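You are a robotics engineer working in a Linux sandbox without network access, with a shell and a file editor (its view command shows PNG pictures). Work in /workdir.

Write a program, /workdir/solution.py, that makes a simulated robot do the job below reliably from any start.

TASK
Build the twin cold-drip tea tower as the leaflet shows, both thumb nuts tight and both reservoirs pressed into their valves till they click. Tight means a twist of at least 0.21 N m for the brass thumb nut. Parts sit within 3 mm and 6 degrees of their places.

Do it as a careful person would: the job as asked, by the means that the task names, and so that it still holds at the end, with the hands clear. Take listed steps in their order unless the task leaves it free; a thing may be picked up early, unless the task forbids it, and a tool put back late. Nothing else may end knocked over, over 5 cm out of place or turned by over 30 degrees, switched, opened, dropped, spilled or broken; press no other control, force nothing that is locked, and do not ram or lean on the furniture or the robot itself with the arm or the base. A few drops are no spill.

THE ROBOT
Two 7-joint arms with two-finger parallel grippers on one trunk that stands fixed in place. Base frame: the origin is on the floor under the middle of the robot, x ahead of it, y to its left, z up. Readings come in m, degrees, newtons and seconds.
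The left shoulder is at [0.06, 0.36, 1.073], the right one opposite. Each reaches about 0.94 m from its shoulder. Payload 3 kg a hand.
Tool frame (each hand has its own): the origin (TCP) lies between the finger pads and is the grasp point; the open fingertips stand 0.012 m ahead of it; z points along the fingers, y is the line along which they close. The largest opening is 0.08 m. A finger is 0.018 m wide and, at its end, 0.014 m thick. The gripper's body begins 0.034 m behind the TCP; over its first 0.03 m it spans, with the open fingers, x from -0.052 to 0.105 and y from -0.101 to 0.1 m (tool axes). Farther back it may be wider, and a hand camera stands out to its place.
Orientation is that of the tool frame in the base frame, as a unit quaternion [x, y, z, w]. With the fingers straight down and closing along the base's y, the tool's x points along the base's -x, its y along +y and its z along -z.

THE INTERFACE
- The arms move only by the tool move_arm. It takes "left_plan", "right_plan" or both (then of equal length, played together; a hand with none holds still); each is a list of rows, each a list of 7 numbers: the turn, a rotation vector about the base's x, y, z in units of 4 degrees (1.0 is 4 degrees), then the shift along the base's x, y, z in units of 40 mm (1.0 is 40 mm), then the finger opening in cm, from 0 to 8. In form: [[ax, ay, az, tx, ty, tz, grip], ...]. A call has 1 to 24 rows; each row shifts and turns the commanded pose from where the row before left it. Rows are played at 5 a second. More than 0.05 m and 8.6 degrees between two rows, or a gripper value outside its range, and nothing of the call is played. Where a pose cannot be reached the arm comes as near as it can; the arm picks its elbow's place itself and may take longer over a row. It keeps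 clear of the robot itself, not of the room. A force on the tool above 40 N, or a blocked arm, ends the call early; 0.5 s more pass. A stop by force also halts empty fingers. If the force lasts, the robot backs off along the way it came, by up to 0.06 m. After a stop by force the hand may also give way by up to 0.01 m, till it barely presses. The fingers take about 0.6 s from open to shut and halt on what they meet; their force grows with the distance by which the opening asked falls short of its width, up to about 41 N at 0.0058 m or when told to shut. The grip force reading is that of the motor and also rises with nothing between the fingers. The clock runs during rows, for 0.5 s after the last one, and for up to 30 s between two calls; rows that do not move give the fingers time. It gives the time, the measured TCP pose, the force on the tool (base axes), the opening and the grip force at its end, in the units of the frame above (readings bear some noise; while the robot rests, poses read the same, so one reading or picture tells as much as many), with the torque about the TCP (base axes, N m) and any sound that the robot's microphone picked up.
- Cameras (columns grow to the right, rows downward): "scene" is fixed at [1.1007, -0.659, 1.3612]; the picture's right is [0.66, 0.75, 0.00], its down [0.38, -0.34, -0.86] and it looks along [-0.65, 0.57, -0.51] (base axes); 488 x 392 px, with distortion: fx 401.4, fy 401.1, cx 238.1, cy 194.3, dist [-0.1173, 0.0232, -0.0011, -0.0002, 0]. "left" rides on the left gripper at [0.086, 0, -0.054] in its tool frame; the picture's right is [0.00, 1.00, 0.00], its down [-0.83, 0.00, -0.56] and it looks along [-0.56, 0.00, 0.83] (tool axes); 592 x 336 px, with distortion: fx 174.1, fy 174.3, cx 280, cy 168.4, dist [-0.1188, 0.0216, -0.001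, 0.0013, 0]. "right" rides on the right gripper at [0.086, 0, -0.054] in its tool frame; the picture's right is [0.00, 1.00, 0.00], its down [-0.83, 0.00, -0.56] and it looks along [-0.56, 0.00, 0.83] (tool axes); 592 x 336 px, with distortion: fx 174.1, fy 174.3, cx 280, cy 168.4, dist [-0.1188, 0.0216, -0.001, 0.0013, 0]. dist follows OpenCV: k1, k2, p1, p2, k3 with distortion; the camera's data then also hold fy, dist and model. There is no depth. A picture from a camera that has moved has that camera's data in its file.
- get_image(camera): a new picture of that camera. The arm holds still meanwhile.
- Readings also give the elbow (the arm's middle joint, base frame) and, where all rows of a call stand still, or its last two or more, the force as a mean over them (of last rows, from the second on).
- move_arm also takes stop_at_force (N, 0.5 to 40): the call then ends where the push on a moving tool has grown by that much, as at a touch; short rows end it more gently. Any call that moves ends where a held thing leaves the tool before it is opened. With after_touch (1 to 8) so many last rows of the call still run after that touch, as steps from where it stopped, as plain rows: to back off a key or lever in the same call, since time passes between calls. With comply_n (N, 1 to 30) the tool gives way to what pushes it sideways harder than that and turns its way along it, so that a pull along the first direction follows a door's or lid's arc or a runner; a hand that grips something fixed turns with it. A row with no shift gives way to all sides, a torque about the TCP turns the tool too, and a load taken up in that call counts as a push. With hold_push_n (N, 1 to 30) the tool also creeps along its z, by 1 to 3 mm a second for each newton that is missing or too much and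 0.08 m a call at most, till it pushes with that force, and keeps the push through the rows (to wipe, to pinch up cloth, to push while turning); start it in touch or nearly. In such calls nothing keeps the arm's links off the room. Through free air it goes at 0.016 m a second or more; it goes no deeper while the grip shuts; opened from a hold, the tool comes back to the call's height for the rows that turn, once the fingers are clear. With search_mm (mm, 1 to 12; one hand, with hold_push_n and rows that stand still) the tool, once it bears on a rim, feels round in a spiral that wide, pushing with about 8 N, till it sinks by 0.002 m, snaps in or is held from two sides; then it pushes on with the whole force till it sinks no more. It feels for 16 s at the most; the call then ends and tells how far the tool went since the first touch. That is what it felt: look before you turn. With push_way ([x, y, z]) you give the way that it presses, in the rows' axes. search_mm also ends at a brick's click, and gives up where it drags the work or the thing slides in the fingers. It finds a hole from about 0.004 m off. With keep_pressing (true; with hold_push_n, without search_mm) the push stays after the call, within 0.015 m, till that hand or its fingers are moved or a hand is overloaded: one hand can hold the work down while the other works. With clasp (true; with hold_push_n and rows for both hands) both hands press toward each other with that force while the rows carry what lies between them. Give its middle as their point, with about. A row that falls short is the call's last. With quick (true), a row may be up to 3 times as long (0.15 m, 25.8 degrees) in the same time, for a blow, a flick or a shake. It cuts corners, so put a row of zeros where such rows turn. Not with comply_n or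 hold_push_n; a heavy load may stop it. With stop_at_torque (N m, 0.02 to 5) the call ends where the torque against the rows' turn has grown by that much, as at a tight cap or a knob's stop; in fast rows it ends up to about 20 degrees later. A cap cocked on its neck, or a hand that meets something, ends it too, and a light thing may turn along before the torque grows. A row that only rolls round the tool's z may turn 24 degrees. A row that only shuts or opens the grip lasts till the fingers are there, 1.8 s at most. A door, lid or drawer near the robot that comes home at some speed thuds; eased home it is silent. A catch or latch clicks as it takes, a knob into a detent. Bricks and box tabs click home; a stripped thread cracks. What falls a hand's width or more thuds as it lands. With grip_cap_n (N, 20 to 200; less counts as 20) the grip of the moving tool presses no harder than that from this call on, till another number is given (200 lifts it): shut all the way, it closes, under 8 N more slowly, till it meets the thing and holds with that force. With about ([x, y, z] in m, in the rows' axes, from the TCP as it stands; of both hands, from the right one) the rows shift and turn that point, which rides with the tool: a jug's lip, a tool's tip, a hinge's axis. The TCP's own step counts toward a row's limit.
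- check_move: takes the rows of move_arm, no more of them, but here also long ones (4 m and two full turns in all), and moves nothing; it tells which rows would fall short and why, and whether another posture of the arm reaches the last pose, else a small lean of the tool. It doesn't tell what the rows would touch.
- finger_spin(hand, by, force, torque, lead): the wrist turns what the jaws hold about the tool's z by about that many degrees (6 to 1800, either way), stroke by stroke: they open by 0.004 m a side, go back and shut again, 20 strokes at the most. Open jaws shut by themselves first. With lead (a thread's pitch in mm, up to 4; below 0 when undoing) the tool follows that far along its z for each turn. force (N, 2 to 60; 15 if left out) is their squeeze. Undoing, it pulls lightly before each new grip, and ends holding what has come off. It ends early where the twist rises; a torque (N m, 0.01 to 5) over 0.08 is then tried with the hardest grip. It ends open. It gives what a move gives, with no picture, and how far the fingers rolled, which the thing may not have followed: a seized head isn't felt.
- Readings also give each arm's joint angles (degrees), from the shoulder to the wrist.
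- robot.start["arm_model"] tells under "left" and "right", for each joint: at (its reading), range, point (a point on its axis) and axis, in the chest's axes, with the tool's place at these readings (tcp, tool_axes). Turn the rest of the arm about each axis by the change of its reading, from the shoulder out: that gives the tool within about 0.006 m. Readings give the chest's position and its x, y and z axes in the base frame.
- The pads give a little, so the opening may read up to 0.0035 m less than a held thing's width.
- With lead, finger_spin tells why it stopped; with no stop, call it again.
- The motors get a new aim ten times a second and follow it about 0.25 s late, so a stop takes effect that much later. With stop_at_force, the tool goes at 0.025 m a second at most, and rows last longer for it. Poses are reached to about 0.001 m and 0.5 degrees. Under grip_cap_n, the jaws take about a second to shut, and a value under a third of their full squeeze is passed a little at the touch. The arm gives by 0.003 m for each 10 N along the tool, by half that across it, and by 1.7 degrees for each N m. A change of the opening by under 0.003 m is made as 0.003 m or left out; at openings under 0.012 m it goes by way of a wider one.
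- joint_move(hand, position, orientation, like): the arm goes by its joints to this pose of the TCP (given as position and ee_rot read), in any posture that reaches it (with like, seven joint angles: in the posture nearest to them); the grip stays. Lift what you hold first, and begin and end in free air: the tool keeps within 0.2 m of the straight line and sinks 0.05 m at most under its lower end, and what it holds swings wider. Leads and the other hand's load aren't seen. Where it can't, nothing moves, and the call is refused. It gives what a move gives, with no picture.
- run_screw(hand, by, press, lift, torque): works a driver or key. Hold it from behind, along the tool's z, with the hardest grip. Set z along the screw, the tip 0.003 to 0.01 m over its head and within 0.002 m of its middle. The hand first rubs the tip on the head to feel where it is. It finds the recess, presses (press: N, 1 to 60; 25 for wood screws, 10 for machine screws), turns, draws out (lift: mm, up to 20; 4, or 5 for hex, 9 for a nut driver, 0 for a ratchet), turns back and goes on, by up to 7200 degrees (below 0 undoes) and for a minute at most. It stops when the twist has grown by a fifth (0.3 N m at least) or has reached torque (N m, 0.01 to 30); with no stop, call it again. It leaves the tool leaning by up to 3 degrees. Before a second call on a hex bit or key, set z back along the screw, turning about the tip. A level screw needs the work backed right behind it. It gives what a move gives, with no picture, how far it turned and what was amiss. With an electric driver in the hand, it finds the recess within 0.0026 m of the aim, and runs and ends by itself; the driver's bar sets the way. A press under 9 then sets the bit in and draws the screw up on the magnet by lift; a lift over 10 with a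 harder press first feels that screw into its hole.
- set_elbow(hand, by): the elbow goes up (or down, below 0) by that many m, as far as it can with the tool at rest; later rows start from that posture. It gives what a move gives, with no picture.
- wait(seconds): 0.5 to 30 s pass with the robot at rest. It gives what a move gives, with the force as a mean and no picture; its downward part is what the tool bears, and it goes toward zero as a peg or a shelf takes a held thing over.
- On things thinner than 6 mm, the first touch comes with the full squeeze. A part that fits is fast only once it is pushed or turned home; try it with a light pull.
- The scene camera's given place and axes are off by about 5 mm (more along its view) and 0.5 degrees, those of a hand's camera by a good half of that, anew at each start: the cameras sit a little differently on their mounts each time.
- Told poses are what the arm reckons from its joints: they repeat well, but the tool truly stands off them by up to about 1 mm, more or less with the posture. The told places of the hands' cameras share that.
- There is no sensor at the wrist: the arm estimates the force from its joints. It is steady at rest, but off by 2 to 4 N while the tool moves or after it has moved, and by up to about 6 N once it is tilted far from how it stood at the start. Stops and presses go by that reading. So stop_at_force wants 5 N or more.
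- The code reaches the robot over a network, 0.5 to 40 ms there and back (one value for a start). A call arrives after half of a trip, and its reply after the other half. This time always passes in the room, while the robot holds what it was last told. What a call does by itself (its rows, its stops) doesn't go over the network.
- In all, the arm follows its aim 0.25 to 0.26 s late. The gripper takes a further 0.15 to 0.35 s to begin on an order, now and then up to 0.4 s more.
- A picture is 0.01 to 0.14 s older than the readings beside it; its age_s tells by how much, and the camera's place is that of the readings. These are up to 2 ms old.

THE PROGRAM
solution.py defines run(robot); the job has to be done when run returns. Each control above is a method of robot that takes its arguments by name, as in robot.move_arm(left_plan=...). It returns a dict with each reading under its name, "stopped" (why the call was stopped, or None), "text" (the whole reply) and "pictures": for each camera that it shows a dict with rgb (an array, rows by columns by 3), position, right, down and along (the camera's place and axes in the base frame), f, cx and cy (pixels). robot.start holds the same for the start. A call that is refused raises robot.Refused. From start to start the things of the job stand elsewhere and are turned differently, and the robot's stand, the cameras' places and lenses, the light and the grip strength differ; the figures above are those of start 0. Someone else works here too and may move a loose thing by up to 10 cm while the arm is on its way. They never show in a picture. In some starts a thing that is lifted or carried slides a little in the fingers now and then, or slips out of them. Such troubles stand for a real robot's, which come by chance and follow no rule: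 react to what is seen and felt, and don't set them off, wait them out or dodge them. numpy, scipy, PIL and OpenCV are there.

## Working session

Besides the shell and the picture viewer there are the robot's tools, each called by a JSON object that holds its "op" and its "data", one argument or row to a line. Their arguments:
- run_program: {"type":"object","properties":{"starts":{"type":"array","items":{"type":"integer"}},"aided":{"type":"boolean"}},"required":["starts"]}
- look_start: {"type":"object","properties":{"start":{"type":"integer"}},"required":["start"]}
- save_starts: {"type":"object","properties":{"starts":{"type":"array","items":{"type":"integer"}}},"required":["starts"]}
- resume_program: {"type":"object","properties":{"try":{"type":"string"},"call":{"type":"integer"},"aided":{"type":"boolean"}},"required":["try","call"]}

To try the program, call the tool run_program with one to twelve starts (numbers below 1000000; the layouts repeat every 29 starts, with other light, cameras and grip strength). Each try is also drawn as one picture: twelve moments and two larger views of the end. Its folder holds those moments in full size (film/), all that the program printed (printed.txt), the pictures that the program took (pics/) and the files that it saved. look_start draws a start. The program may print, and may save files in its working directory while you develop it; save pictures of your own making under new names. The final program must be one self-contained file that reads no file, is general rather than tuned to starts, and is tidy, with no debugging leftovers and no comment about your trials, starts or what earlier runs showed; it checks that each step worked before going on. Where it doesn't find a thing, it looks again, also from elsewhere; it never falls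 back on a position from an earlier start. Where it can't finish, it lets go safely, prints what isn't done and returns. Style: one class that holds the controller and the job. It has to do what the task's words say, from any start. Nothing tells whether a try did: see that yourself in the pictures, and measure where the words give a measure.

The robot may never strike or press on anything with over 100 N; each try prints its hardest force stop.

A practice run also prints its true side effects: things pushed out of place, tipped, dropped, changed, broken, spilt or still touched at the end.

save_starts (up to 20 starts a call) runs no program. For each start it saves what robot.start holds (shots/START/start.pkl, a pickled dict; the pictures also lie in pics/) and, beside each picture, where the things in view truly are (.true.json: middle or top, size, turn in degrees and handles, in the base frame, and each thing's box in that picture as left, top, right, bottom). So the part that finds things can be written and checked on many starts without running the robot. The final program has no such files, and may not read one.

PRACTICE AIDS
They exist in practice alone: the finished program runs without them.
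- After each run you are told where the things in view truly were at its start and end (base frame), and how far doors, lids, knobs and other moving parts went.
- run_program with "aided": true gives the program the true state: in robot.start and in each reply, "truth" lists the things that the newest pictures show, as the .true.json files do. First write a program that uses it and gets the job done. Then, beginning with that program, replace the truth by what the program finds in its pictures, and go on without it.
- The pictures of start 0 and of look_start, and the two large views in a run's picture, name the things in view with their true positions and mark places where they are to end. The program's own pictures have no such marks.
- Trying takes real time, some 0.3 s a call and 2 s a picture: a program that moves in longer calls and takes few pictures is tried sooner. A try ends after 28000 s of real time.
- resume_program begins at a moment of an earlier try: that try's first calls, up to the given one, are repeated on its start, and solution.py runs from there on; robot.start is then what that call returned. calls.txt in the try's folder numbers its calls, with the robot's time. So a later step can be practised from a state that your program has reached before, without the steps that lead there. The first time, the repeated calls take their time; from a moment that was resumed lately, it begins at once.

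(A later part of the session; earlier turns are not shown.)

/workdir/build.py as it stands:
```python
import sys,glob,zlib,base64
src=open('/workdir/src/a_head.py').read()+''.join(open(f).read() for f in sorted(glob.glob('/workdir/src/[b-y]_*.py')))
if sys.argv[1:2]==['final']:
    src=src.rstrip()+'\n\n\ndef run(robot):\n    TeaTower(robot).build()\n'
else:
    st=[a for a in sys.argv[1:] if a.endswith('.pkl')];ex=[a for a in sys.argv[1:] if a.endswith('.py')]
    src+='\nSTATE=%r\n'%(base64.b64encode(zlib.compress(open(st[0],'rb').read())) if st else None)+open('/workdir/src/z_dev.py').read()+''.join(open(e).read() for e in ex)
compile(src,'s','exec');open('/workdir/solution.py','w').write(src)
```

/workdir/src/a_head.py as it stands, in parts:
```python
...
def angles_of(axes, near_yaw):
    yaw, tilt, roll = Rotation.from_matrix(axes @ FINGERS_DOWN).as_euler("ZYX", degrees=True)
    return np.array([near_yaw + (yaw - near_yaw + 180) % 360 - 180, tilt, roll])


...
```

```bash
cd /workdir; grep -v "take.locate\|fingers" runs/016_start0/printed.txt | cut -c1-150
```

```text
TAKE #93 t124 real9 shelf left [556. 233. 766.] tilt 0 along 35 aside 5 roll -4 yaws -181 2 gaps [ 1.81 20.  ]
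   lower #102 796.4->766.4 at 766.4  F [-1.9, -0.1, 2.5] M [-0.04, -0.1, 0.13]
   check_grip   #104 p [35.9  0.2 -0.9] d [ 0.6  0.2 -1.2] [ 0.17  0.01 -0.42] q0.82 n199
   check_grip   #104 p [35.9  0.4 -0.9] d [ 0.6  0.4 -1.2] [ 1.56 -0.03 -0.56] q0.95 n231
   lower #105 766.4->801.4 at 802.0  F [0.1, -0.9, 0.8] M [0.16, -0.07, 0.09]
 FIT #105 shelf 0.0
   check_grip   #115 p [36.1  0.3 -0.7] d [ 0.2 -0.1  0.2] [ 0.06 -0.31 -0.03] q0.77 n186
   check_grip   #115 p [36.1  0.3 -0.2] d [ 0.2 -0.1  0.7] [ 0.5  -1.05 -0.05] q0.90 n215
   find_tower   #115 p [513.4 -58.4 766. ] d [-0.5  1.1 -0. ] [-0.    0.   -0.03] q0.81 n64
   aim          #115 p [513.4 -58.4 989.7] d [-0.  -0.  -0.3] [ 0.   -0.04  0.05] q0.82 n113
   check_grip   #118 p [36.1  0.3 -0.2] d [-0.  0. -0.] [-0.02  0.01 -0.07] q0.93 n223
   check_grip   #118 p [36.1  0.3 -0.2] d [-0.  0. -0.] [-0.17  0.06 -0.07] q0.94 n226
   aim          #118 p [513.4 -58.4 989.7] d [-0.  -0.  -0.3] [ 0.   -0.04  0.05] q0.82 n113
   check_grip   #120 p [36.1  0.3 -0.1] d [-0.  -0.   0.1] [ 0.03 -0.05  0.  ] q0.90 n217
   check_grip   #120 p [36.1  0.3 -0.1] d [-0.   0.   0.1] [ 0.19 -0.07  0.01] q0.91 n219
   aim          #120 p [513.4 -58.4 989.7] d [-0.  -0.  -0.3] [ 0.   -0.04  0.05] q0.82 n113
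   lower #123 1007.2->983.2 at 981.6  F [1.4, 0.8, 1.2] M [-0.01, 0.2, 0.1]
   lower #125 983.2->871.2 at 868.9  F [-0.8, 0.0, 3.0] M [0.01, 0.0, 0.02]
   lower #126 871.2->857.2 at 865.9 TOUCH F [-0.4, 0.5, 4.1] M [-0.03, 0.03, 0.08]
   home 865.2 touch 865.9
   fit_in       #131 p [514.1 -58.1 866.6] d [0.7 0.4 0.6] [ 0.   -0.03  0.02] q0.91 n222
TAKE #131 t194 real162 brew glass left [532.  52. 831.] tilt 0 along 0 aside 0 roll 0 yaws -70 -28 gaps [11.94 22.01]
   lower #139 854.9->824.9 at 825.2  F [-0.1, 1.7, 1.7] M [-0.23, 0.13, 0.02]
   check_grip   #141 p [ 0.4  0.9 -7. ] d [ 0.3  0.9 -0.1] [-0.07  0.05  0.  ] q0.67 n161
   check_grip   #141 p [-0.2  0.5 -6.8] d [-0.3  0.5  0.1] [ 0.02 -0.9   0.  ] q0.57 n138
   lower #142 825.0->860.0 at 860.8  F [-0.4, 1.3, 0.2] M [-0.13, 0.19, 0.03]
 FIT #142 brew glass -0.042
   check_grip   #145 p [ 0.1  0.9 -6.9] d [-0.   0.9  0. ] [-0.06 -0.05  0.  ] q0.83 n200
   check_grip   #145 p [ 0.1  0.9 -6.9] d [-0.3 -0.   0.1] [-0.01 -0.23 -0.  ] q0.83 n199
   find_tower   #145 p [515.2 -58.5 765.9] d [ 1.8 -0.1 -0.1] [-0.   -0.    0.15] q0.96 n341
   aim          #145 p [515.2 -58.2 866. ] d [-0.1  0.4  0. ] [ 0.   -0.02  0.07] q0.98 n212
   check_grip   #148 p [ 0.2  0.9 -6.9] d [0.1 0.9 0. ] [-0.04 -0.03  0.  ] q0.77 n186
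   check_grip   #148 p [ 0.5  1.  -7.1] d [ 0.5  0.  -0.2] [-0.02  0.05  0.  ] q0.84 n200
   aim          #148 p [514.8 -58.2 866.1] d [-0.4  0.3  0.1] [-0.   -0.03  0.08] q0.91 n319
   check_grip   #150 p [-0.   0.9 -6.8] d [-0.1  0.9  0.1] [ 0.05 -0.08  0.  ] q0.75 n179
   check_grip   #150 p [ 0.2  1.1 -6.9] d [ 0.   0.2 -0. ] [-0.05 -0.11  0.  ] q0.81 n194
   aim          #150 p [514.8 -58.2 866. ] d [-0.5  0.4 -0. ] [-0.   -0.04  0.05] q0.88 n414
   lower #153 944.2->920.2 at 919.8  F [-0.3, 1.9, 0.8] M [-0.14, 0.2, 0.17]
   lower #154 920.2->906.2 at 916.0 TOUCH F [-0.1, 1.8, 0.8] M [-0.09, 0.11, 0.14]
   home 914.2 touch 916.0
   fit_in       #159 p [472.9 -59.7 922.7] d [ 0.1 -0.3  1.7] [0.01 0.01 0.  ] q0.78 n212
TAKE #159 t232 real253 brew glass left [624.  52. 831.] tilt 0 along 0 aside 0 roll 0 yaws -70 -38 gaps [21.67 17.91]
   lower #167 855.3->825.3 at 825.4  F [-1.1, 0.7, 3.1] M [-0.06, -0.06, 0.05]
   check_grip   #169 p [ 0.2  0.9 -6.7] d [-0.1  0.9  0.4] [-0.05 -0.04  0.  ] q0.74 n180
   check_grip   #169 p [ 0.   0.9 -6.6] d [-0.3  0.9  0.5] [-0.05 -0.11  0.  ] q0.76 n185
   lower #170 825.2->860.2 at 861.3  F [-0.8, 1.5, 1.2] M [0.03, 0.08, -0.01]
 FIT #170 brew glass 0.042
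   check_grip   #173 p [ 0.3  0.8 -6.8] d [-0.   0.8  0.3] [ 0.07 -0.03 -0.  ] q0.74 n181
   check_grip   #173 p [-0.1  1.  -6.5] d [-0.3  0.1  0.2] [-0.01  0.06 -0.  ] q0.87 n215
   find_tower   #173 p [515.3 -59.  765.7] d [ 0.1 -0.4 -0.3] [0.01 0.   0.01] q0.93 n259
   aim          #173 p [515.3 -58.6 865.9] d [ 0.   0.4 -0.1] [ 0.   -0.    0.03] q0.93 n126
   check_grip   #176 p [ 0.5  1.  -6.9] d [0.1 1.  0.2] [-0.03  0.05  0.  ] q0.84 n205
   check_grip   #176 p [ 0.4  1.  -6.8] d [0.1 0.2 0. ] [-0.04  0.19  0.  ] q0.84 n206
   aim          #176 p [514.9 -58.3 865.7] d [-0.4  0.6 -0.3] [-0.    0.01 -0.03] q0.89 n228
   check_grip   #178 p [ 0.5  0.9 -6.9] d [0.2 0.9 0.2] [0.   0.05 0.  ] q0.83 n202
   check_grip   #178 p [ 0.3  1.  -6.8] d [-0.1 -0.   0.1] [ 0.02  0.06 -0.  ] q0.81 n198
   aim          #178 p [515.  -58.4 865.8] d [-0.3  0.6 -0.2] [-0. -0. -0.] q0.88 n310
   lower #181 944.1->920.1 at 919.0  F [-0.6, 1.7, 1.0] M [-0.12, 0.03, 0.03]
   lower #182 920.1->906.1 at 916.4 TOUCH F [-0.6, 2.0, 2.3] M [-0.12, 0.0, 0.07]
   home 914.1 touch 916.4
   fit_in       #187 p [557.2 -58.  923.1] d [ 0.3 -0.9  2.1] [0.01 0.01 0.  ] q0.75 n203
TAKE #187 t269 real336 filter right [ 388. -222.  803.] tilt 0 along 0 aside 0 roll 0 yaws 20 32 gaps [29.8  4. ]
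   lower #196 835.2->805.2 at 805.1  F [-1.7, -1.0, -0.3] M [0.15, -0.3, -0.01]
   check_grip   #198 p [-0.6 -0.2  1.7] d [-0.5 -0.2 -0.1] [ 0.01 -0.06 -0.  ] q0.92 n93
   check_grip   #198 p [-0.7 -0.2  1.8] d [-0.6 -0.2 -0. ] [ 0.01 -0.14 -0.  ] q0.92 n93
   lower #199 805.0->840.0 at 840.9  F [-0.6, -2.3, -2.2] M [0.15, -0.16, -0.1]
 FIT #199 filter -0.042
   check_grip   #202 p [-0.3 -0.1  1.7] d [-0.3 -0.1 -0.1] [-0.   -0.09 -0.  ] q0.82 n83
   check_grip   #202 p [ 2.2 -0.1  0.5] d [ 2.8  0.1 -1.2] [ 0.   -1.47 -0.  ] q0.75 n75
   find_tower   #202 p [515.3 -59.6 766.7] d [-0.  -0.6  0.7] [-0.    0.01 -0.2 ] q0.87 n381
   aim          #202 p [473.3 -60.7 921.3] d [0.  0.  0.3] [-0. -0. -0.] q0.98 n120
   check_grip   #205 p [-0.4 -0.1  1.7] d [-0.3 -0.1 -0.1] [-0.   -0.08 -0.  ] q0.79 n80
   check_grip   #205 p [ 0.7 -0.2  1.2] d [ 1.1 -0.  -0.6] [-0.02 -0.73 -0.  ] q0.78 n78
   aim          #205 p [473.3 -60.6 922. ] d [-0.   0.1  1. ] [-0.    0.01 -0.  ] q0.84 n216
   check_grip   #207 p [-0.4 -0.1  1.8] d [-0.3 -0.1 -0.1] [ 0.01 -0.07 -0.  ] q0.73 n74
   check_grip   #207 p [-2.2 -0.   3.2] d [-1.8  0.1  1.4] [ 0.03 -0.12 -0.  ] q0.71 n70
   aim          #207 p [473.2 -60.6 922.5] d [-0.1  0.1  1.5] [-0.    0.03  0.  ] q0.79 n322
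   lower #210 989.8->965.8 at 964.9  F [-0.9, -1.7, -1.3] M [0.16, -0.12, -0.01]
   lower #211 965.8->940.8 at 939.3  F [-1.3, -2.2, -0.5] M [0.13, -0.08, 0.01]
   lower #212 940.8->926.8 at 937.1 TOUCH F [-0.8, -1.7, 0.0] M [0.06, -0.19, -0.08]
   home 934.8 touch 937.1
   fit_in       #217 p [474.  -60.9 933. ] d [ 0.8 -0.3  0. ] [-0. -0. -0.] q0.86 n24
TAKE #217 t312 real413 filter left [839. -24. 804.] tilt -32 along 0 aside 0 roll 0 yaws -50 -38 gaps [16.87  5.36]
   lower #226 838.4->808.4 at 808.5  F [0.6, 0.8, 3.5] M [0.08, 0.24, 0.12]
   check_grip   #228 p [1.7 0.3 3.8] d [-0.4  0.3 -0.8] [ 0.04 -0.04 -0.02] q0.78 n102
   check_grip   #228 p [-1.3  0.3  5.4] d [-3.4  0.3  0.8] [ 0.06  1.75 -0.04] q0.79 n98
   lower #229 808.4->843.4 at 843.2  F [-0.6, 1.1, 0.7] M [-0.26, 0.01, -0.02]
 FIT #229 filter 0.042
   check_grip   #232 p [1.4 0.2 4.2] d [-0.7  0.2 -0.3] [ 0.02 -0.05 -0.01] q0.75 n97
   check_grip   #232 p [-1.4  0.5  6.3] d [-3.   0.3  2.5] [ 0.09  1.23 -0.06] q0.78 n98
   find_tower   #232 p [515.2 -60.  766.5] d [-0.1 -0.5  0.5] [0.01 0.02 0.43] q0.75 n244
   aim          #232 p [558.1 -59.1 921.6] d [ 1.  -0.5  0.6] [0.   0.01 0.  ] q0.65 n107
   check_grip   #235 p [1.5 0.4 4.2] d [-0.6  0.4 -0.4] [ 0.11 -0.08 -0.07] q0.89 n115
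   check_grip   #235 p [2.4 0.5 2.9] d [ 1.   0.3 -1.4] [ 0.11 -0.57 -0.07] q0.93 n120
   aim          #235 p [557.3 -58.3 922.9] d [0.1 0.3 1.9] [0.01 0.04 0.  ] q0.70 n260
   check_grip   #237 p [1.6 0.5 4.1] d [-0.5  0.5 -0.4] [ 0.11 -0.07 -0.07] q0.87 n112
   check_grip   #237 p [2.5 0.6 2.8] d [ 1.   0.2 -1.4] [ 0.1  -0.7  -0.07] q0.95 n123
   aim          #237 p [557.  -58.2 923.2] d [-0.1  0.4  2.2] [0.   0.04 0.  ] q0.69 n396
   lower #240 992.4->968.4 at 967.3  F [0.7, 1.9, 0.4] M [-0.22, 0.09, -0.06]
   lower #241 968.4->943.4 at 942.3  F [1.0, 1.1, 3.2] M [0.04, 0.21, -0.02]
   lower #242 943.4->929.4 at 940.1 TOUCH F [0.8, 2.2, 4.6] M [-0.02, 0.16, -0.06]
   home 937.4 touch 940.1
   #243 move_arm: the left tool went since the first touch: [-0.0022, -0.0012, -0.0006]
   check_grip   #244 p [2.8 0.4 4.7] d [0.6 0.4 0.2] [ 0.    0.02 -0.  ] q0.29 n38
   check_grip   #244 p [-2.   0.3  6.4] d [-3.6 -0.2  2.2] [ 0.04  0.91 -0.03] q0.57 n70
   lower #246 940.2->929.2 at 939.9 TOUCH F [2.4, 0.9, 0.6] M [-0.16, -0.02, -0.08]
   home 937.2 touch 939.9
   #247 move_arm: the left tool went since the first touch: [0.0016, 0.0, -0.0015]
   check_grip   #248 p [-3.   0.   5.8] d [-1.  -0.3 -0.6] [ 0.03 -0.02 -0.02] q0.53 n63
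   check_grip   #248 p [-2.7  0.1  5.3] d [-0.7 -0.2 -1.1] [ 0.03 -0.16 -0.02] q0.54 n64
   lower #250 939.4->928.2 at 938.5 TOUCH F [-0.6, -2.5, 3.3] M [-0.01, 0.05, 0.12]
   home 936.2 touch 938.5
   fit_in       #255 p [557.2 -57.9 933.5] d [0.1 0.4 0.5] [-0.  0.  0.] q0.97 n38
TAKE #255 t394 real612 spacer left [691. -33. 832.] tilt -16 along 0 aside 0 roll 0 yaws -140 -38 gaps [17.97  7.45]
   lower #263 866.4->836.4 at 836.7  F [-0.5, 1.7, 2.6] M [-0.05, 0.05, 0.09]
   check_grip   #265 p [-0.4  0.3  4.7] d [0.  0.3 0.1] [ 0.07 -0.05 -0.02] q0.68 n103
   check_grip   #265 p [0.9 0.3 3.9] d [ 1.2  0.3 -0.6] [ 0.09 -0.86 -0.03] q0.70 n106
   lower #266 836.6->871.6 at 872.1  F [0.4, -0.3, 1.8] M [0.08, 0.14, -0.04]
 FIT #266 spacer 0.112
   check_grip   #271 p [-0.3  0.4  4.7] d [0.  0.4 0.2] [ 0.17 -0.07 -0.05] q0.66 n102
   check_grip   #271 p [-3.5  0.3  7.4] d [-3.1  0.   2.7] [ 0.05  1.58 -0.02] q0.71 n110
   find_tower   #271 p [513.6 -58.6 766.2] d [-1.6  1.4  0.2] [-0.02 -0.01 -0.33] q0.80 n405
   aim          #271 p [625.8 -55.6 989.9] d [ 0.2 -0.2 -0.1] [-0. -0. -0.] q0.79 n46
   check_grip   #274 p [-0.4  0.3  4.7] d [0.  0.3 0.2] [ 0.09 -0.06 -0.03] q0.63 n97
   check_grip   #274 p [-3.4  0.5  7.3] d [-3.   0.1  2.6] [ 0.1   1.49 -0.03] q0.72 n112
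   aim          #274 p [625.8 -55.6 989.9] d [ 0.2 -0.1 -0.1] [ 0.   -0.01 -0.  ] q0.83 n72
   check_grip   #276 p [-0.3  0.4  4.7] d [0.1 0.4 0.1] [ 0.13 -0.05 -0.04] q0.69 n106
   check_grip   #276 p [-3.8  0.5  7.7] d [-3.4  0.3  3. ] [ 0.13  1.86 -0.04] q0.75 n117
   aim          #276 p [625.8 -55.6 989.9] d [ 0.2 -0.1 -0.1] [ 0.01 -0.01 -0.  ] q0.81 n91
   lower #279 1089.4->1065.4 at 1064.7  F [-1.2, 0.2, 1.1] M [0.12, 0.0, 0.03]
   lower #281 1065.4->968.4 at 966.8  F [0.1, 2.8, 0.0] M [-0.13, 0.08, 0.07]
   lower #282 968.4->954.4 at 964.0 TOUCH F [0.2, 1.0, 1.8] M [0.04, 0.06, 0.21]
   home 962.4 touch 964.0
   fit_in       #287 p [624.9 -55.5 959. ] d [-0.9  0.   1. ] [ 0.01 -0.01 -0.  ] q0.75 n84
TAKE #287 t443 real719 spacer right [ 786. -105.  831.] tilt 0 along 0 aside 0 roll 0 yaws 10 42 gaps [8.05 4.08]
   lower #296 864.3->834.3 at 834.1  F [-1.3, -0.4, 1.2] M [-0.01, -0.1, 0.01]
   check_grip   #298 p [-0.5  0.4  1.1] d [-0.4  0.4 -0.4] [-0.01 -0.01 -0.  ] q0.75 n93
   check_grip   #298 p [-0.   0.4  0.8] d [ 0.1  0.4 -0.8] [ 0.02 -1.36  0.  ] q0.76 n93
   lower #299 833.8->868.8 at 869.4  F [-0.7, -2.2, -2.0] M [0.08, -0.21, -0.11]
 FIT #299 spacer -0.112
   check_grip   #304 p [-0.4  0.4  1.1] d [-0.2  0.4 -0.4] [-0.03  0.   -0.  ] q0.72 n89
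   check_grip   #304 p [1.2 0.5 0. ] d [ 1.7  0.1 -1.1] [-0.02 -0.56  0.  ] q0.71 n88
   find_tower   #304 p [513.7 -59.5 766.5] d [ 0.1 -0.9  0.5] [-0.01 -0.    0.  ] q0.65 n536
   aim          #304 p [401.7 -62.5 990.1] d [-0.1  0.   0.1] [-0.    0.01 -0.  ] q0.82 n28
   check_grip   #307 p [-0.4  0.3  1.1] d [-0.2  0.3 -0.4] [-0.05  0.01 -0.  ] q0.72 n90
   check_grip   #307 p [ 1.3  0.4 -0.1] d [ 1.7 -0.  -1.2] [-0.03 -0.58 -0.  ] q0.76 n94
   aim          #307 p [401.7 -62.6 990.2] d [-0.  -0.   0.2] [-0.01  0.    0.  ] q0.81 n44
   check_grip   #309 p [-0.4  0.3  1.1] d [-0.2  0.3 -0.4] [-0.06  0.01 -0.  ] q0.75 n93
   check_grip   #309 p [ 1.6  0.4 -0.3] d [ 2.   0.  -1.3] [-0.07 -0.74 -0.  ] q0.75 n93
   aim          #309 p [401.7 -62.5 990.2] d [-0.1  0.1  0.2] [-0.  0. -0.] q0.83 n58
   lower #312 1086.1->1062.1 at 1061.2  F [-1.5, -2.1, -1.3] M [0.07, -0.24, -0.11]
   lower #314 1062.1->965.1 at 963.2  F [-0.9, -1.7, -1.2] M [0.11, -0.16, 0.01]
   lower #315 965.1->951.1 at 961.0 TOUCH F [-0.8, -1.5, 0.1] M [0.1, -0.13, -0.13]
   home 959.1 touch 961.0
   fit_in       #320 p [401.4 -62.  960. ] d [-0.2  0.5  2. ] [-0.03 -0.02  0.  ] q0.88 n81
TAKE #320 t492 real823 shelf left [554. 147. 766.] tilt 0 along 5 aside 0 roll 0 yaws -1 2 gaps [14.01 30.48]
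   lower #329 796.5->766.5 at 765.8  F [0.0, -0.5, 3.1] M [-0.04, 0.05, 0.08]
   check_grip   #331 p [ 5.1  0.9 -0.3] d [-0.1  0.9 -0.1] [ 0.02 -0.18 -0.14] q0.94 n201
   check_grip   #331 p [ 5.   0.9 -0.3] d [-0.1  0.9 -0.1] [ 0.06 -0.2  -0.15] q0.93 n200
   lower #332 766.3->801.3 at 801.0  F [0.0, 1.0, 1.2] M [-0.02, 0.07, 0.05]
 FIT #332 shelf 0.0
   check_grip   #341 p [ 5.1  0.9 -0.3] d [-0.1  0.9 -0.1] [-0.01 -0.19 -0.14] q0.86 n185
   check_grip   #341 p [ 5.1  0.9 -0.3] d [0. 0. 0.] [-0.09 -0.04 -0.03] q0.86 n185
   find_tower   #341 p [513.4 -58.3 766.2] d [-0.3  1.2  0.2] [-0.01  0.   -0.14] q0.59 n153
   aim          #341 p [513.5 -58.1 989.8] d [ 0.   0.2 -0.2] [-0.    0.    0.02] q0.72 n94
   check_grip   #344 p [ 5.1  0.9 -0.3] d [-0.1  0.9 -0.1] [-0.01 -0.15 -0.16] q0.88 n189
   check_grip   #344 p [ 5.1  0.9 -0.3] d [-0.  0.  0.] [-0.14  0.02 -0.04] q0.90 n193
   aim          #344 p [513.5 -58.1 989.8] d [ 0.   0.2 -0.2] [-0.    0.    0.02] q0.72 n94
   check_grip   #346 p [ 5.   0.9 -0.3] d [-0.  0.  0.] [0.01 0.01 0.01] q0.89 n190
   check_grip   #346 p [ 5.   0.9 -0.3] d [-0.  0.  0.] [0.1  0.01 0.02] q0.89 n191
   aim          #346 p [513.5 -58.1 989.8] d [ 0.   0.2 -0.2] [-0.    0.    0.02] q0.72 n94
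   lower #348 1007.7->983.7 at 988.3 TOUCH F [0.9, 1.6, 3.4] M [-0.13, -0.04, -0.02]
   home 972.7 touch 988.3
   #349 move_arm: the left tool went since the first touch: [-0.0005, 0.0007, -0.015] | stopped in row 2 (left hand): it sank and bears again, or is h
   check_grip   #350 p [ 5.1  0.9 -0.3] d [ 0. -0. -0.] [-0.04 -0.01  0.02] q0.92 n196
   check_grip   #350 p [ 5.1  0.8 -0.3] d [ 0.  -0.1 -0. ] [-0.27 -0.02  0.01] q0.93 n198
   lower #352 974.5->964.6 at 973.2 TOUCH F [0.9, 2.0, 2.8] M [-0.25, 0.14, 0.07]
   home 972.6 touch 973.2
   fit_in       #357 p [513.9 -58.2 973.8] d [ 0.4 -0.   0.8] [ 0.   -0.04 -0.03] q0.91 n225
TAKE #357 t542 real954 nut right [ 477. -205.  757.] tilt 0 along 0 aside 0 roll 0 yaws 40 41 gaps [13.82  6.  ]
   lower #366 785.9->755.9 at 756.5  F [-1.5, -1.6, 0.4] M [0.06, -0.19, -0.05]
   check_grip   #368 p [ 0.1  0.3 -1. ] d [-0.5  0.3 -0.3] [ 0.02  0.01 -0.  ] q0.60 n56
   check_grip   #368 p [-2.3  0.2  0.4] d [-2.8  0.2  1.1] [ 0.02  0.05 -0.  ] q0.83 n77
   lower #369 756.3->791.3 at 791.2  F [-2.3, -1.2, -0.8] M [0.05, -0.31, -0.09]
 FIT #369 nut -0.112
   check_grip   #374 p [-2.3  0.2  0.4] d [-0.1  0.   0.1] [ 0.01 -0.   -0.  ] q0.80 n75
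   check_grip   #374 p [-3.   0.2  0.9] d [-0.7 -0.   0.5] [ 0.01 -0.38 -0.  ] q0.79 n74
   find_tower   #374 p [514.2 -59.2 767.2] d [ 0.7 -0.9  1.2] [-0.03  0.01 -0.06] q0.79 n566
   aim          #374 p [401.9 -62.3 990.4] d [-0.3 -0.4  0.4] [ 0. -0.  0.] q0.73 n24
   check_grip   #377 p [-2.3  0.2  0.5] d [-0.   0.1  0.1] [ 0.02 -0.01 -0.  ] q0.87 n82
   check_grip   #377 p [-2.9  0.2  0.9] d [-0.6 -0.   0.4] [ 0.02 -0.37  0.  ] q0.87 n82
   aim          #377 p [401.9 -62.4 990.5] d [-0.3 -0.5  0.5] [ 0. -0.  0.] q0.61 n31
   check_grip   #379 p [-2.3  0.2  0.5] d [-0.1  0.   0.1] [ 0.03 -0.01 -0.  ] q0.90 n85
   check_grip   #379 p [-3.   0.2  0.9] d [-0.7 -0.   0.5] [ 0.02 -0.5   0.  ] q0.89 n84
   aim          #379 p [401.9 -62.4 990.5] d [-0.3 -0.5  0.5] [ 0. -0.  0.] q0.58 n38
   lower #381 1010.4->986.4 at 998.6 TOUCH F [-0.4, 0.4, 0.3] M [-0.01, -0.12, -0.07]
Traceback (most recent call last):
  File "solution.py", line 1122, in run
    d.build()
    ~~~~~~~^^
  File "solution.py", line 1047, in build
    self.do_step(min(seat.step for seat in self.seats if not seat.filled))
    ~~~~~~~~~~~~^^^^^^^^^^^^^^^^^^^^^^^^^^^^^^^^^^^^^^^^^^^^^^^^^^^^^^^^^^
  File "solution.py", line 1109, in do_step
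    s.snap(('step',step));return super().do_step(step)
                                 ~~~~~~~~~~~~~~~^^^^^^
  File "solution.py", line 1041, in do_step
    self.fit_in(plan.arm, seats[plan.goal], plan.put_yaw)
    ~~~~~~~~~~~^^^^^^^^^^^^^^^^^^^^^^^^^^^^^^^^^^^^^^^^^^
  File "solution.py", line 1114, in fit_in
    s.snap(('fit_in',arm.hand,[i for i,x in enumerate(s.seats) if x is seat][0],yaw));print(' FIT #%d'%s.robot.n,seat.kind,seat.x);return super().fit_
                                                                                                                                          ~~~~~~~~~~~~
  File "solution.py", line 1005, in fit_in
    raise Setback("nut")
<run_path>.Setback: nut
END #381 t574 real1029 filled 10
```

```bash
cd /workdir; cat > /tmp/ex1.py <<'E'
def tr(d,name):
    return [(t['centre'],t['yaw'],t['tilt']) for t in (d.robot.truth or []) if name in t['name']]
def st(d,arm,tag):
    r=d.reading;h=arm.hand
    print(tag,'t',r['t'],r[h+'_position'],angles_of(Rotation.from_quat(r[h+'_ee_rot']).as_matrix(),0),'F',r[h+'_wrist_force'],'M',r[h+'_moment'],'w',r[h+'_grip_width'],r[h+'_grasp_force'],r[h+'_joint angles'][6],{k:v for k,v in r.items() if not k.startswith(('left','right','chest','text','truth','pictures'))})
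    d.robot.get_image(camera=h);print('    ',tr(d,'nut'),tr(d,'base'))
def experiment(d,tag):
    arm=d.arms['right'];st(d,arm,'start')
    for k in range(7):
        d.reading=d.robot.finger_spin(hand='right',by=360 if k==0 else 720,force=20,torque=0.3,lead=1.25);st(d,arm,'spin')
        if k==0: print(d.reading['text'][:1500])
E
python build.py runs/016_start0/state_381.pkl /tmp/ex1.py
```

```text
(no output)
```

{"op": "resume_program", "data": {
  "try": "016_start0",
  "call": 381,
  "aided": true
}}

```text
start 0: the program ran to its end; ended at 941 s after 15 calls; force stops 0; side effects: none; picture: runs/017_start0/film.png
truly, at the start (base frame, m): tower base middle [0.512, -0.06, 0.865], turned 2.0 degrees; tower shelf middle [0.553, 0.146, 0.759], turned -1.0 degrees; glass beaker middle [0.308, -0.19, 0.773], turned 11.0 degrees; amber brew glass middle [0.53, 0.05, 0.791], turned 2.0 degrees; white filter middle [0.386, -0.223, 0.772], turned -7.0 degrees; brass spacer middle [0.689, -0.034, 0.786], turned 0.0 degrees; black drip valve middle [0.44, 0.048, 0.77], turned 2.0 degrees; wooden lid middle [0.333, 0.064, 0.754], turned -79.0 degrees; tower shelf middle [0.555, 0.232, 0.759], turned -1.0 degrees; glass beaker middle [0.673, -0.205, 0.773], turned -126.0 degrees; amber brew glass middle [0.623, 0.05, 0.791], turned -3.0 degrees; white filter middle [0.836, -0.026, 0.772], turned 119.0 degrees; brass spacer middle [0.783, -0.106, 0.786], turned -17.0 degrees; black drip valve middle [0.713, 0.046, 0.77], turned -3.0 degrees; wooden lid middle [0.371, 0.205, 0.754], turned -9.0 degrees; brass thumb nut middle [0.475, -0.206, 0.748], turned 32.0 degrees
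truly, at the end (base frame, m): tower base middle [0.512, -0.061, 0.865], turned 1.0 degrees; tower shelf middle [0.512, -0.061, 0.966], turned 1.0 degrees; glass beaker middle [0.47, -0.063, 0.794], turned 2.0 degrees; amber brew glass middle [0.469, -0.062, 0.882], turned 44.0 degrees; white filter middle [0.469, -0.063, 0.904], turned 3.0 degrees; brass spacer middle [0.623, -0.058, 0.913], turned 105.0 degrees; black drip valve middle [0.441, 0.048, 0.77], turned 2.0 degrees; wooden lid middle [0.333, 0.064, 0.754], turned -79.0 degrees; tower shelf middle [0.511, -0.06, 0.859], turned -179.0 degrees; glass beaker middle [0.554, -0.059, 0.794], turned 175.0 degrees; amber brew glass middle [0.552, -0.059, 0.882], turned 27.0 degrees; white filter middle [0.552, -0.058, 0.904], turned 138.0 degrees; brass spacer middle [0.4, -0.063, 0.913], turned 14.0 degrees; black drip valve middle [0.713, 0.046, 0.77], turned -3.0 degrees; wooden lid middle [0.371, 0.205, 0.754], turned -9.0 degrees; brass thumb nut middle [0.4, -0.064, 0.982], turned -132.0 degrees
ight_moment: [0.02, -0.09, -0.12]
right_grip_width: 0.0443
right_grasp_force: 0.0
right_joint angles: [4.3, -13.3, 36.3, 142.5, 11.5, 48.7, -9.1]
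right_elbow: [0.0481, -0.3119, 1.3961]
chest position: [-0.0, -0.0001, 1.0729]
chest axes: [[1.0, 0.0, 0.0], [0.0, 1.0, 0.0], [0.0, 0.0, 1.0]]
fingers rolled: 360.0
strokes: 4
   #385 finger_spin: fingers rolled: 720.0 | strokes: 6
spin t 657.2 [0.4003, -0.0637, 0.9954] [40.24 -0.64  0.74] F [-2.4, -0.7, -1.0] M [-0.08, -0.35, 0.06] w 0.0443 0.0 -8.7 {'stopped': None, 't': 657.2, 'fingers rolled': 720.0, 'strokes': 6}
     [([0.4, -0.064, 0.987], 40.0, 0)] [([0.512, -0.06, 0.865], 2.0, 0)]
   #387 finger_spin: fingers rolled: 720.0 | strokes: 6
spin t 710.6 [0.4005, -0.0643, 0.9935] [39.61 -0.9   1.14] F [-1.6, 0.1, -1.3] M [-0.08, -0.22, 0.04] w 0.0443 0.0 -8.6 {'stopped': None, 't': 710.6, 'fingers rolled': 720.0, 'strokes': 6}
     [([0.4, -0.064, 0.984], 40.0, 0)] [([0.512, -0.061, 0.865], 2.0, 0)]
   #389 finger_spin: fingers rolled: 505.0 | strokes: 6 | stopped: the twist at the wrist rose to the torque asked for
spin t 759.0 [0.4006, -0.0634, 0.9916] [51.03 -1.01  0.53] F [-1.0, 0.6, 0.0] M [-0.13, -0.16, -0.08] w 0.0443 0.1 -18.6 {'stopped': 'the twist at the wrist rose to the torque asked for', 't': 759.0, 'fingers rolled': 505.0, 'strokes': 6}
     [([0.4, -0.064, 0.982], -128.0, 0)] [([0.512, -0.061, 0.865], 1.0, 0)]
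   #391 finger_spin: fingers rolled: 363.0 | strokes: 6 | stopped: the twist at the wrist rose to the torque asked for
spin t 809.6 [0.4005, -0.0635, 0.9915] [47.79 -0.9   0.61] F [0.2, -3.1, 0.5] M [0.2, -0.07, -0.06] w 0.0436 0.1 -15.8 {'stopped': 'the twist at the wrist rose to the torque asked for', 't': 809.6, 'fingers rolled': 363.0, 'strokes': 6}
     [([0.4, -0.064, 0.982], -129.0, 0)] [([0.512, -0.061, 0.865], 1.0, 0)]
   #393 finger_spin: fingers rolled: 720.0 | strokes: 6
spin t 872.0 [0.4001, -0.0637, 0.9915] [48.67 -0.9   0.6 ] F [-1.3, -1.5, 0.8] M [0.14, -0.17, 0.0] w 0.0443 0.0 -15.6 {'stopped': None, 't': 872.0, 'fingers rolled': 720.0, 'strokes': 6}
     [([0.4, -0.064, 0.982], -131.0, 0)] [([0.512, -0.061, 0.865], 1.0, 0)]
   #395 finger_spin: fingers rolled: 720.0 | strokes: 7
spin t 940.7 [0.4002, -0.0638, 0.9914] [51.33 -0.5   0.52] F [-0.6, -1.1, 0.4] M [0.04, -0.01, -0.08] w 0.0436 0.0 -17.2 {'stopped': None, 't': 940.7, 'fingers rolled': 720.0, 'strokes': 7}
     [([0.4, -0.064, 0.982], -132.0, 0)] [([0.512, -0.061, 0.865], 1.0, 0)]
END #396 t941 real985 filled 10
```

```bash
cd /workdir; cat runs/017_start0/printed.txt | cut -c1-700
```

```text
start t 574.0 [0.4002, -0.0643, 0.9982] [41.47 -0.5   0.67] F [-0.4, 0.4, 0.3] M [-0.01, -0.12, -0.07] w 0.0281 38.3 -3.2 {'stopped': "stopped in row 17 (right hand): the force on the tool changed by as much as was asked; the commanded pose now lies on the row's line, as far along as the tool got", 't': 574.0, 'stopped in row 17 (right hand)': "the force on the tool changed by as much as was asked; the commanded pose now lies on the row's line, as far along as the tool got", 'arm_model': {'left': {'at': [13.01, 2.18, 6.86, 117.38, -0.39, 60.41, 19.97], 'range': [[-164.0, 164.0], [-99.0, 99.0], [-164.0,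 164.0], [6.0, 174.0], [-164.0, 164.0], [-33.0, 179.0], [-209.0, 119.0]], 'point': [[0.06, 
     [([0.4, -0.064, 0.991], 42.0, 5)] [([0.512, -0.06, 0.865], 2.0, 0)]
   #383 finger_spin: fingers rolled: 360.0 | strokes: 4
spin t 603.9 [0.4008, -0.0635, 0.9973] [41.33 -0.18  0.79] F [-0.6, -1.6, -0.6] M [0.02, -0.09, -0.12] w 0.0443 0.0 -9.1 {'stopped': None, 't': 603.9, 'fingers rolled': 360.0, 'strokes': 4}
     [([0.4, -0.064, 0.989], 41.0, 0)] [([0.512, -0.06, 0.865], 2.0, 0)]
t: 603.9
left_position: [0.4695, 0.3695, 1.1805]
left_ee_rot: [0.002, 1.0, -0.002, -0.003]
left_wrist_force: [-0.6, 0.7, 3.1]
left_mean force: [-0.54, 0.7, 3.11]
left_moment: [-0.23, 0.11, 0.08]
left_grip_width: 0.0616
left_grasp_force: 0.1
left_joint angles: [3.3, -27.1, -3.8, 129.8, -1.6, 77.5, 0.0]
left_elbow: [-0.0101, 0.37, 1.3919]
right_position: [0.4008, -0.0635, 0.9973]
right_ee_rot: [-0.353, 0.936, 0.007, -0.001]
right_wrist_force: [-0.6, -1.6, -0.6]
right_mean force: [-0.58, -1.55, -0.7]
right_moment: [0.02, -0.09, -0.12]
right_grip_width: 0.0443
right_grasp_force: 0.0
right_joint angles: [4.3, -13.3, 36.3, 142.5, 11.5, 48.7, -9.1]
right_elbow: [0.0481, -0.3119, 1.3961]
chest position: [-0.0, -0.0001, 1.0729]
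chest axes: [[1.0, 0.0, 0.0], [0.0, 1.0, 0.0], [0.0, 0.0, 1.0]]
fingers rolled: 360.0
strokes: 4
   #385 finger_spin: fingers rolled: 720.0 | strokes: 6
spin t 657.2 [0.4003, -0.0637, 0.9954] [40.24 -0.64  0.74] F [-2.4, -0.7, -1.0] M [-0.08, -0.35, 0.06] w 0.0443 0.0 -8.7 {'stopped': None, 't': 657.2, 'fingers rolled': 720.0, 'strokes': 6}
     [([0.4, -0.064, 0.987], 40.0, 0)] [([0.512, -0.06, 0.865], 2.0, 0)]
   #387 finger_spin: fingers rolled: 720.0 | strokes: 6
spin t 710.6 [0.4005, -0.0643, 0.9935] [39.61 -0.9   1.14] F [-1.6, 0.1, -1.3] M [-0.08, -0.22, 0.04] w 0.0443 0.0 -8.6 {'stopped': None, 't': 710.6, 'fingers rolled': 720.0, 'strokes': 6}
     [([0.4, -0.064, 0.984], 40.0, 0)] [([0.512, -0.061, 0.865], 2.0, 0)]
   #389 finger_spin: fingers rolled: 505.0 | strokes: 6 | stopped: the twist at the wrist rose to the torque asked for
spin t 759.0 [0.4006, -0.0634, 0.9916] [51.03 -1.01  0.53] F [-1.0, 0.6, 0.0] M [-0.13, -0.16, -0.08] w 0.0443 0.1 -18.6 {'stopped': 'the twist at the wrist rose to the torque asked for', 't': 759.0, 'fingers rolled': 505.0, 'strokes': 6}
     [([0.4, -0.064, 0.982], -128.0, 0)] [([0.512, -0.061, 0.865], 1.0, 0)]
   #391 finger_spin: fingers rolled: 363.0 | strokes: 6 | stopped: the twist at the wrist rose to the torque asked for
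spin t 809.6 [0.4005, -0.0635, 0.9915] [47.79 -0.9   0.61] F [0.2, -3.1, 0.5] M [0.2, -0.07, -0.06] w 0.0436 0.1 -15.8 {'stopped': 'the twist at the wrist rose to the torque asked for', 't': 809.6, 'fingers rolled': 363.0, 'strokes': 6}
     [([0.4, -0.064, 0.982], -129.0, 0)] [([0.512, -0.061, 0.865], 1.0, 0)]
   #393 finger_spin: fingers rolled: 720.0 | strokes: 6
spin t 872.0 [0.4001, -0.0637, 0.9915] [48.67 -0.9   0.6 ] F [-1.3, -1.5, 0.8] M [0.14, -0.17, 0.0] w 0.0443 0.0 -15.6 {'stopped': None, 't': 872.0, 'fingers rolled': 720.0, 'strokes': 6}
     [([0.4, -0.064, 0.982], -131.0, 0)] [([0.512, -0.061, 0.865], 1.0, 0)]
   #395 finger_spin: fingers rolled: 720.0 | strokes: 7
spin t 940.7 [0.4002, -0.0638, 0.9914] [51.33 -0.5   0.52] F [-0.6, -1.1, 0.4] M [0.04, -0.01, -0.08] w 0.0436 0.0 -17.2 {'stopped': None, 't': 940.7, 'fingers rolled': 720.0, 'strokes': 7}
     [([0.4, -0.064, 0.982], -132.0, 0)] [([0.512, -0.061, 0.865], 1.0, 0)]
END #396 t941 real985 filled 10
```

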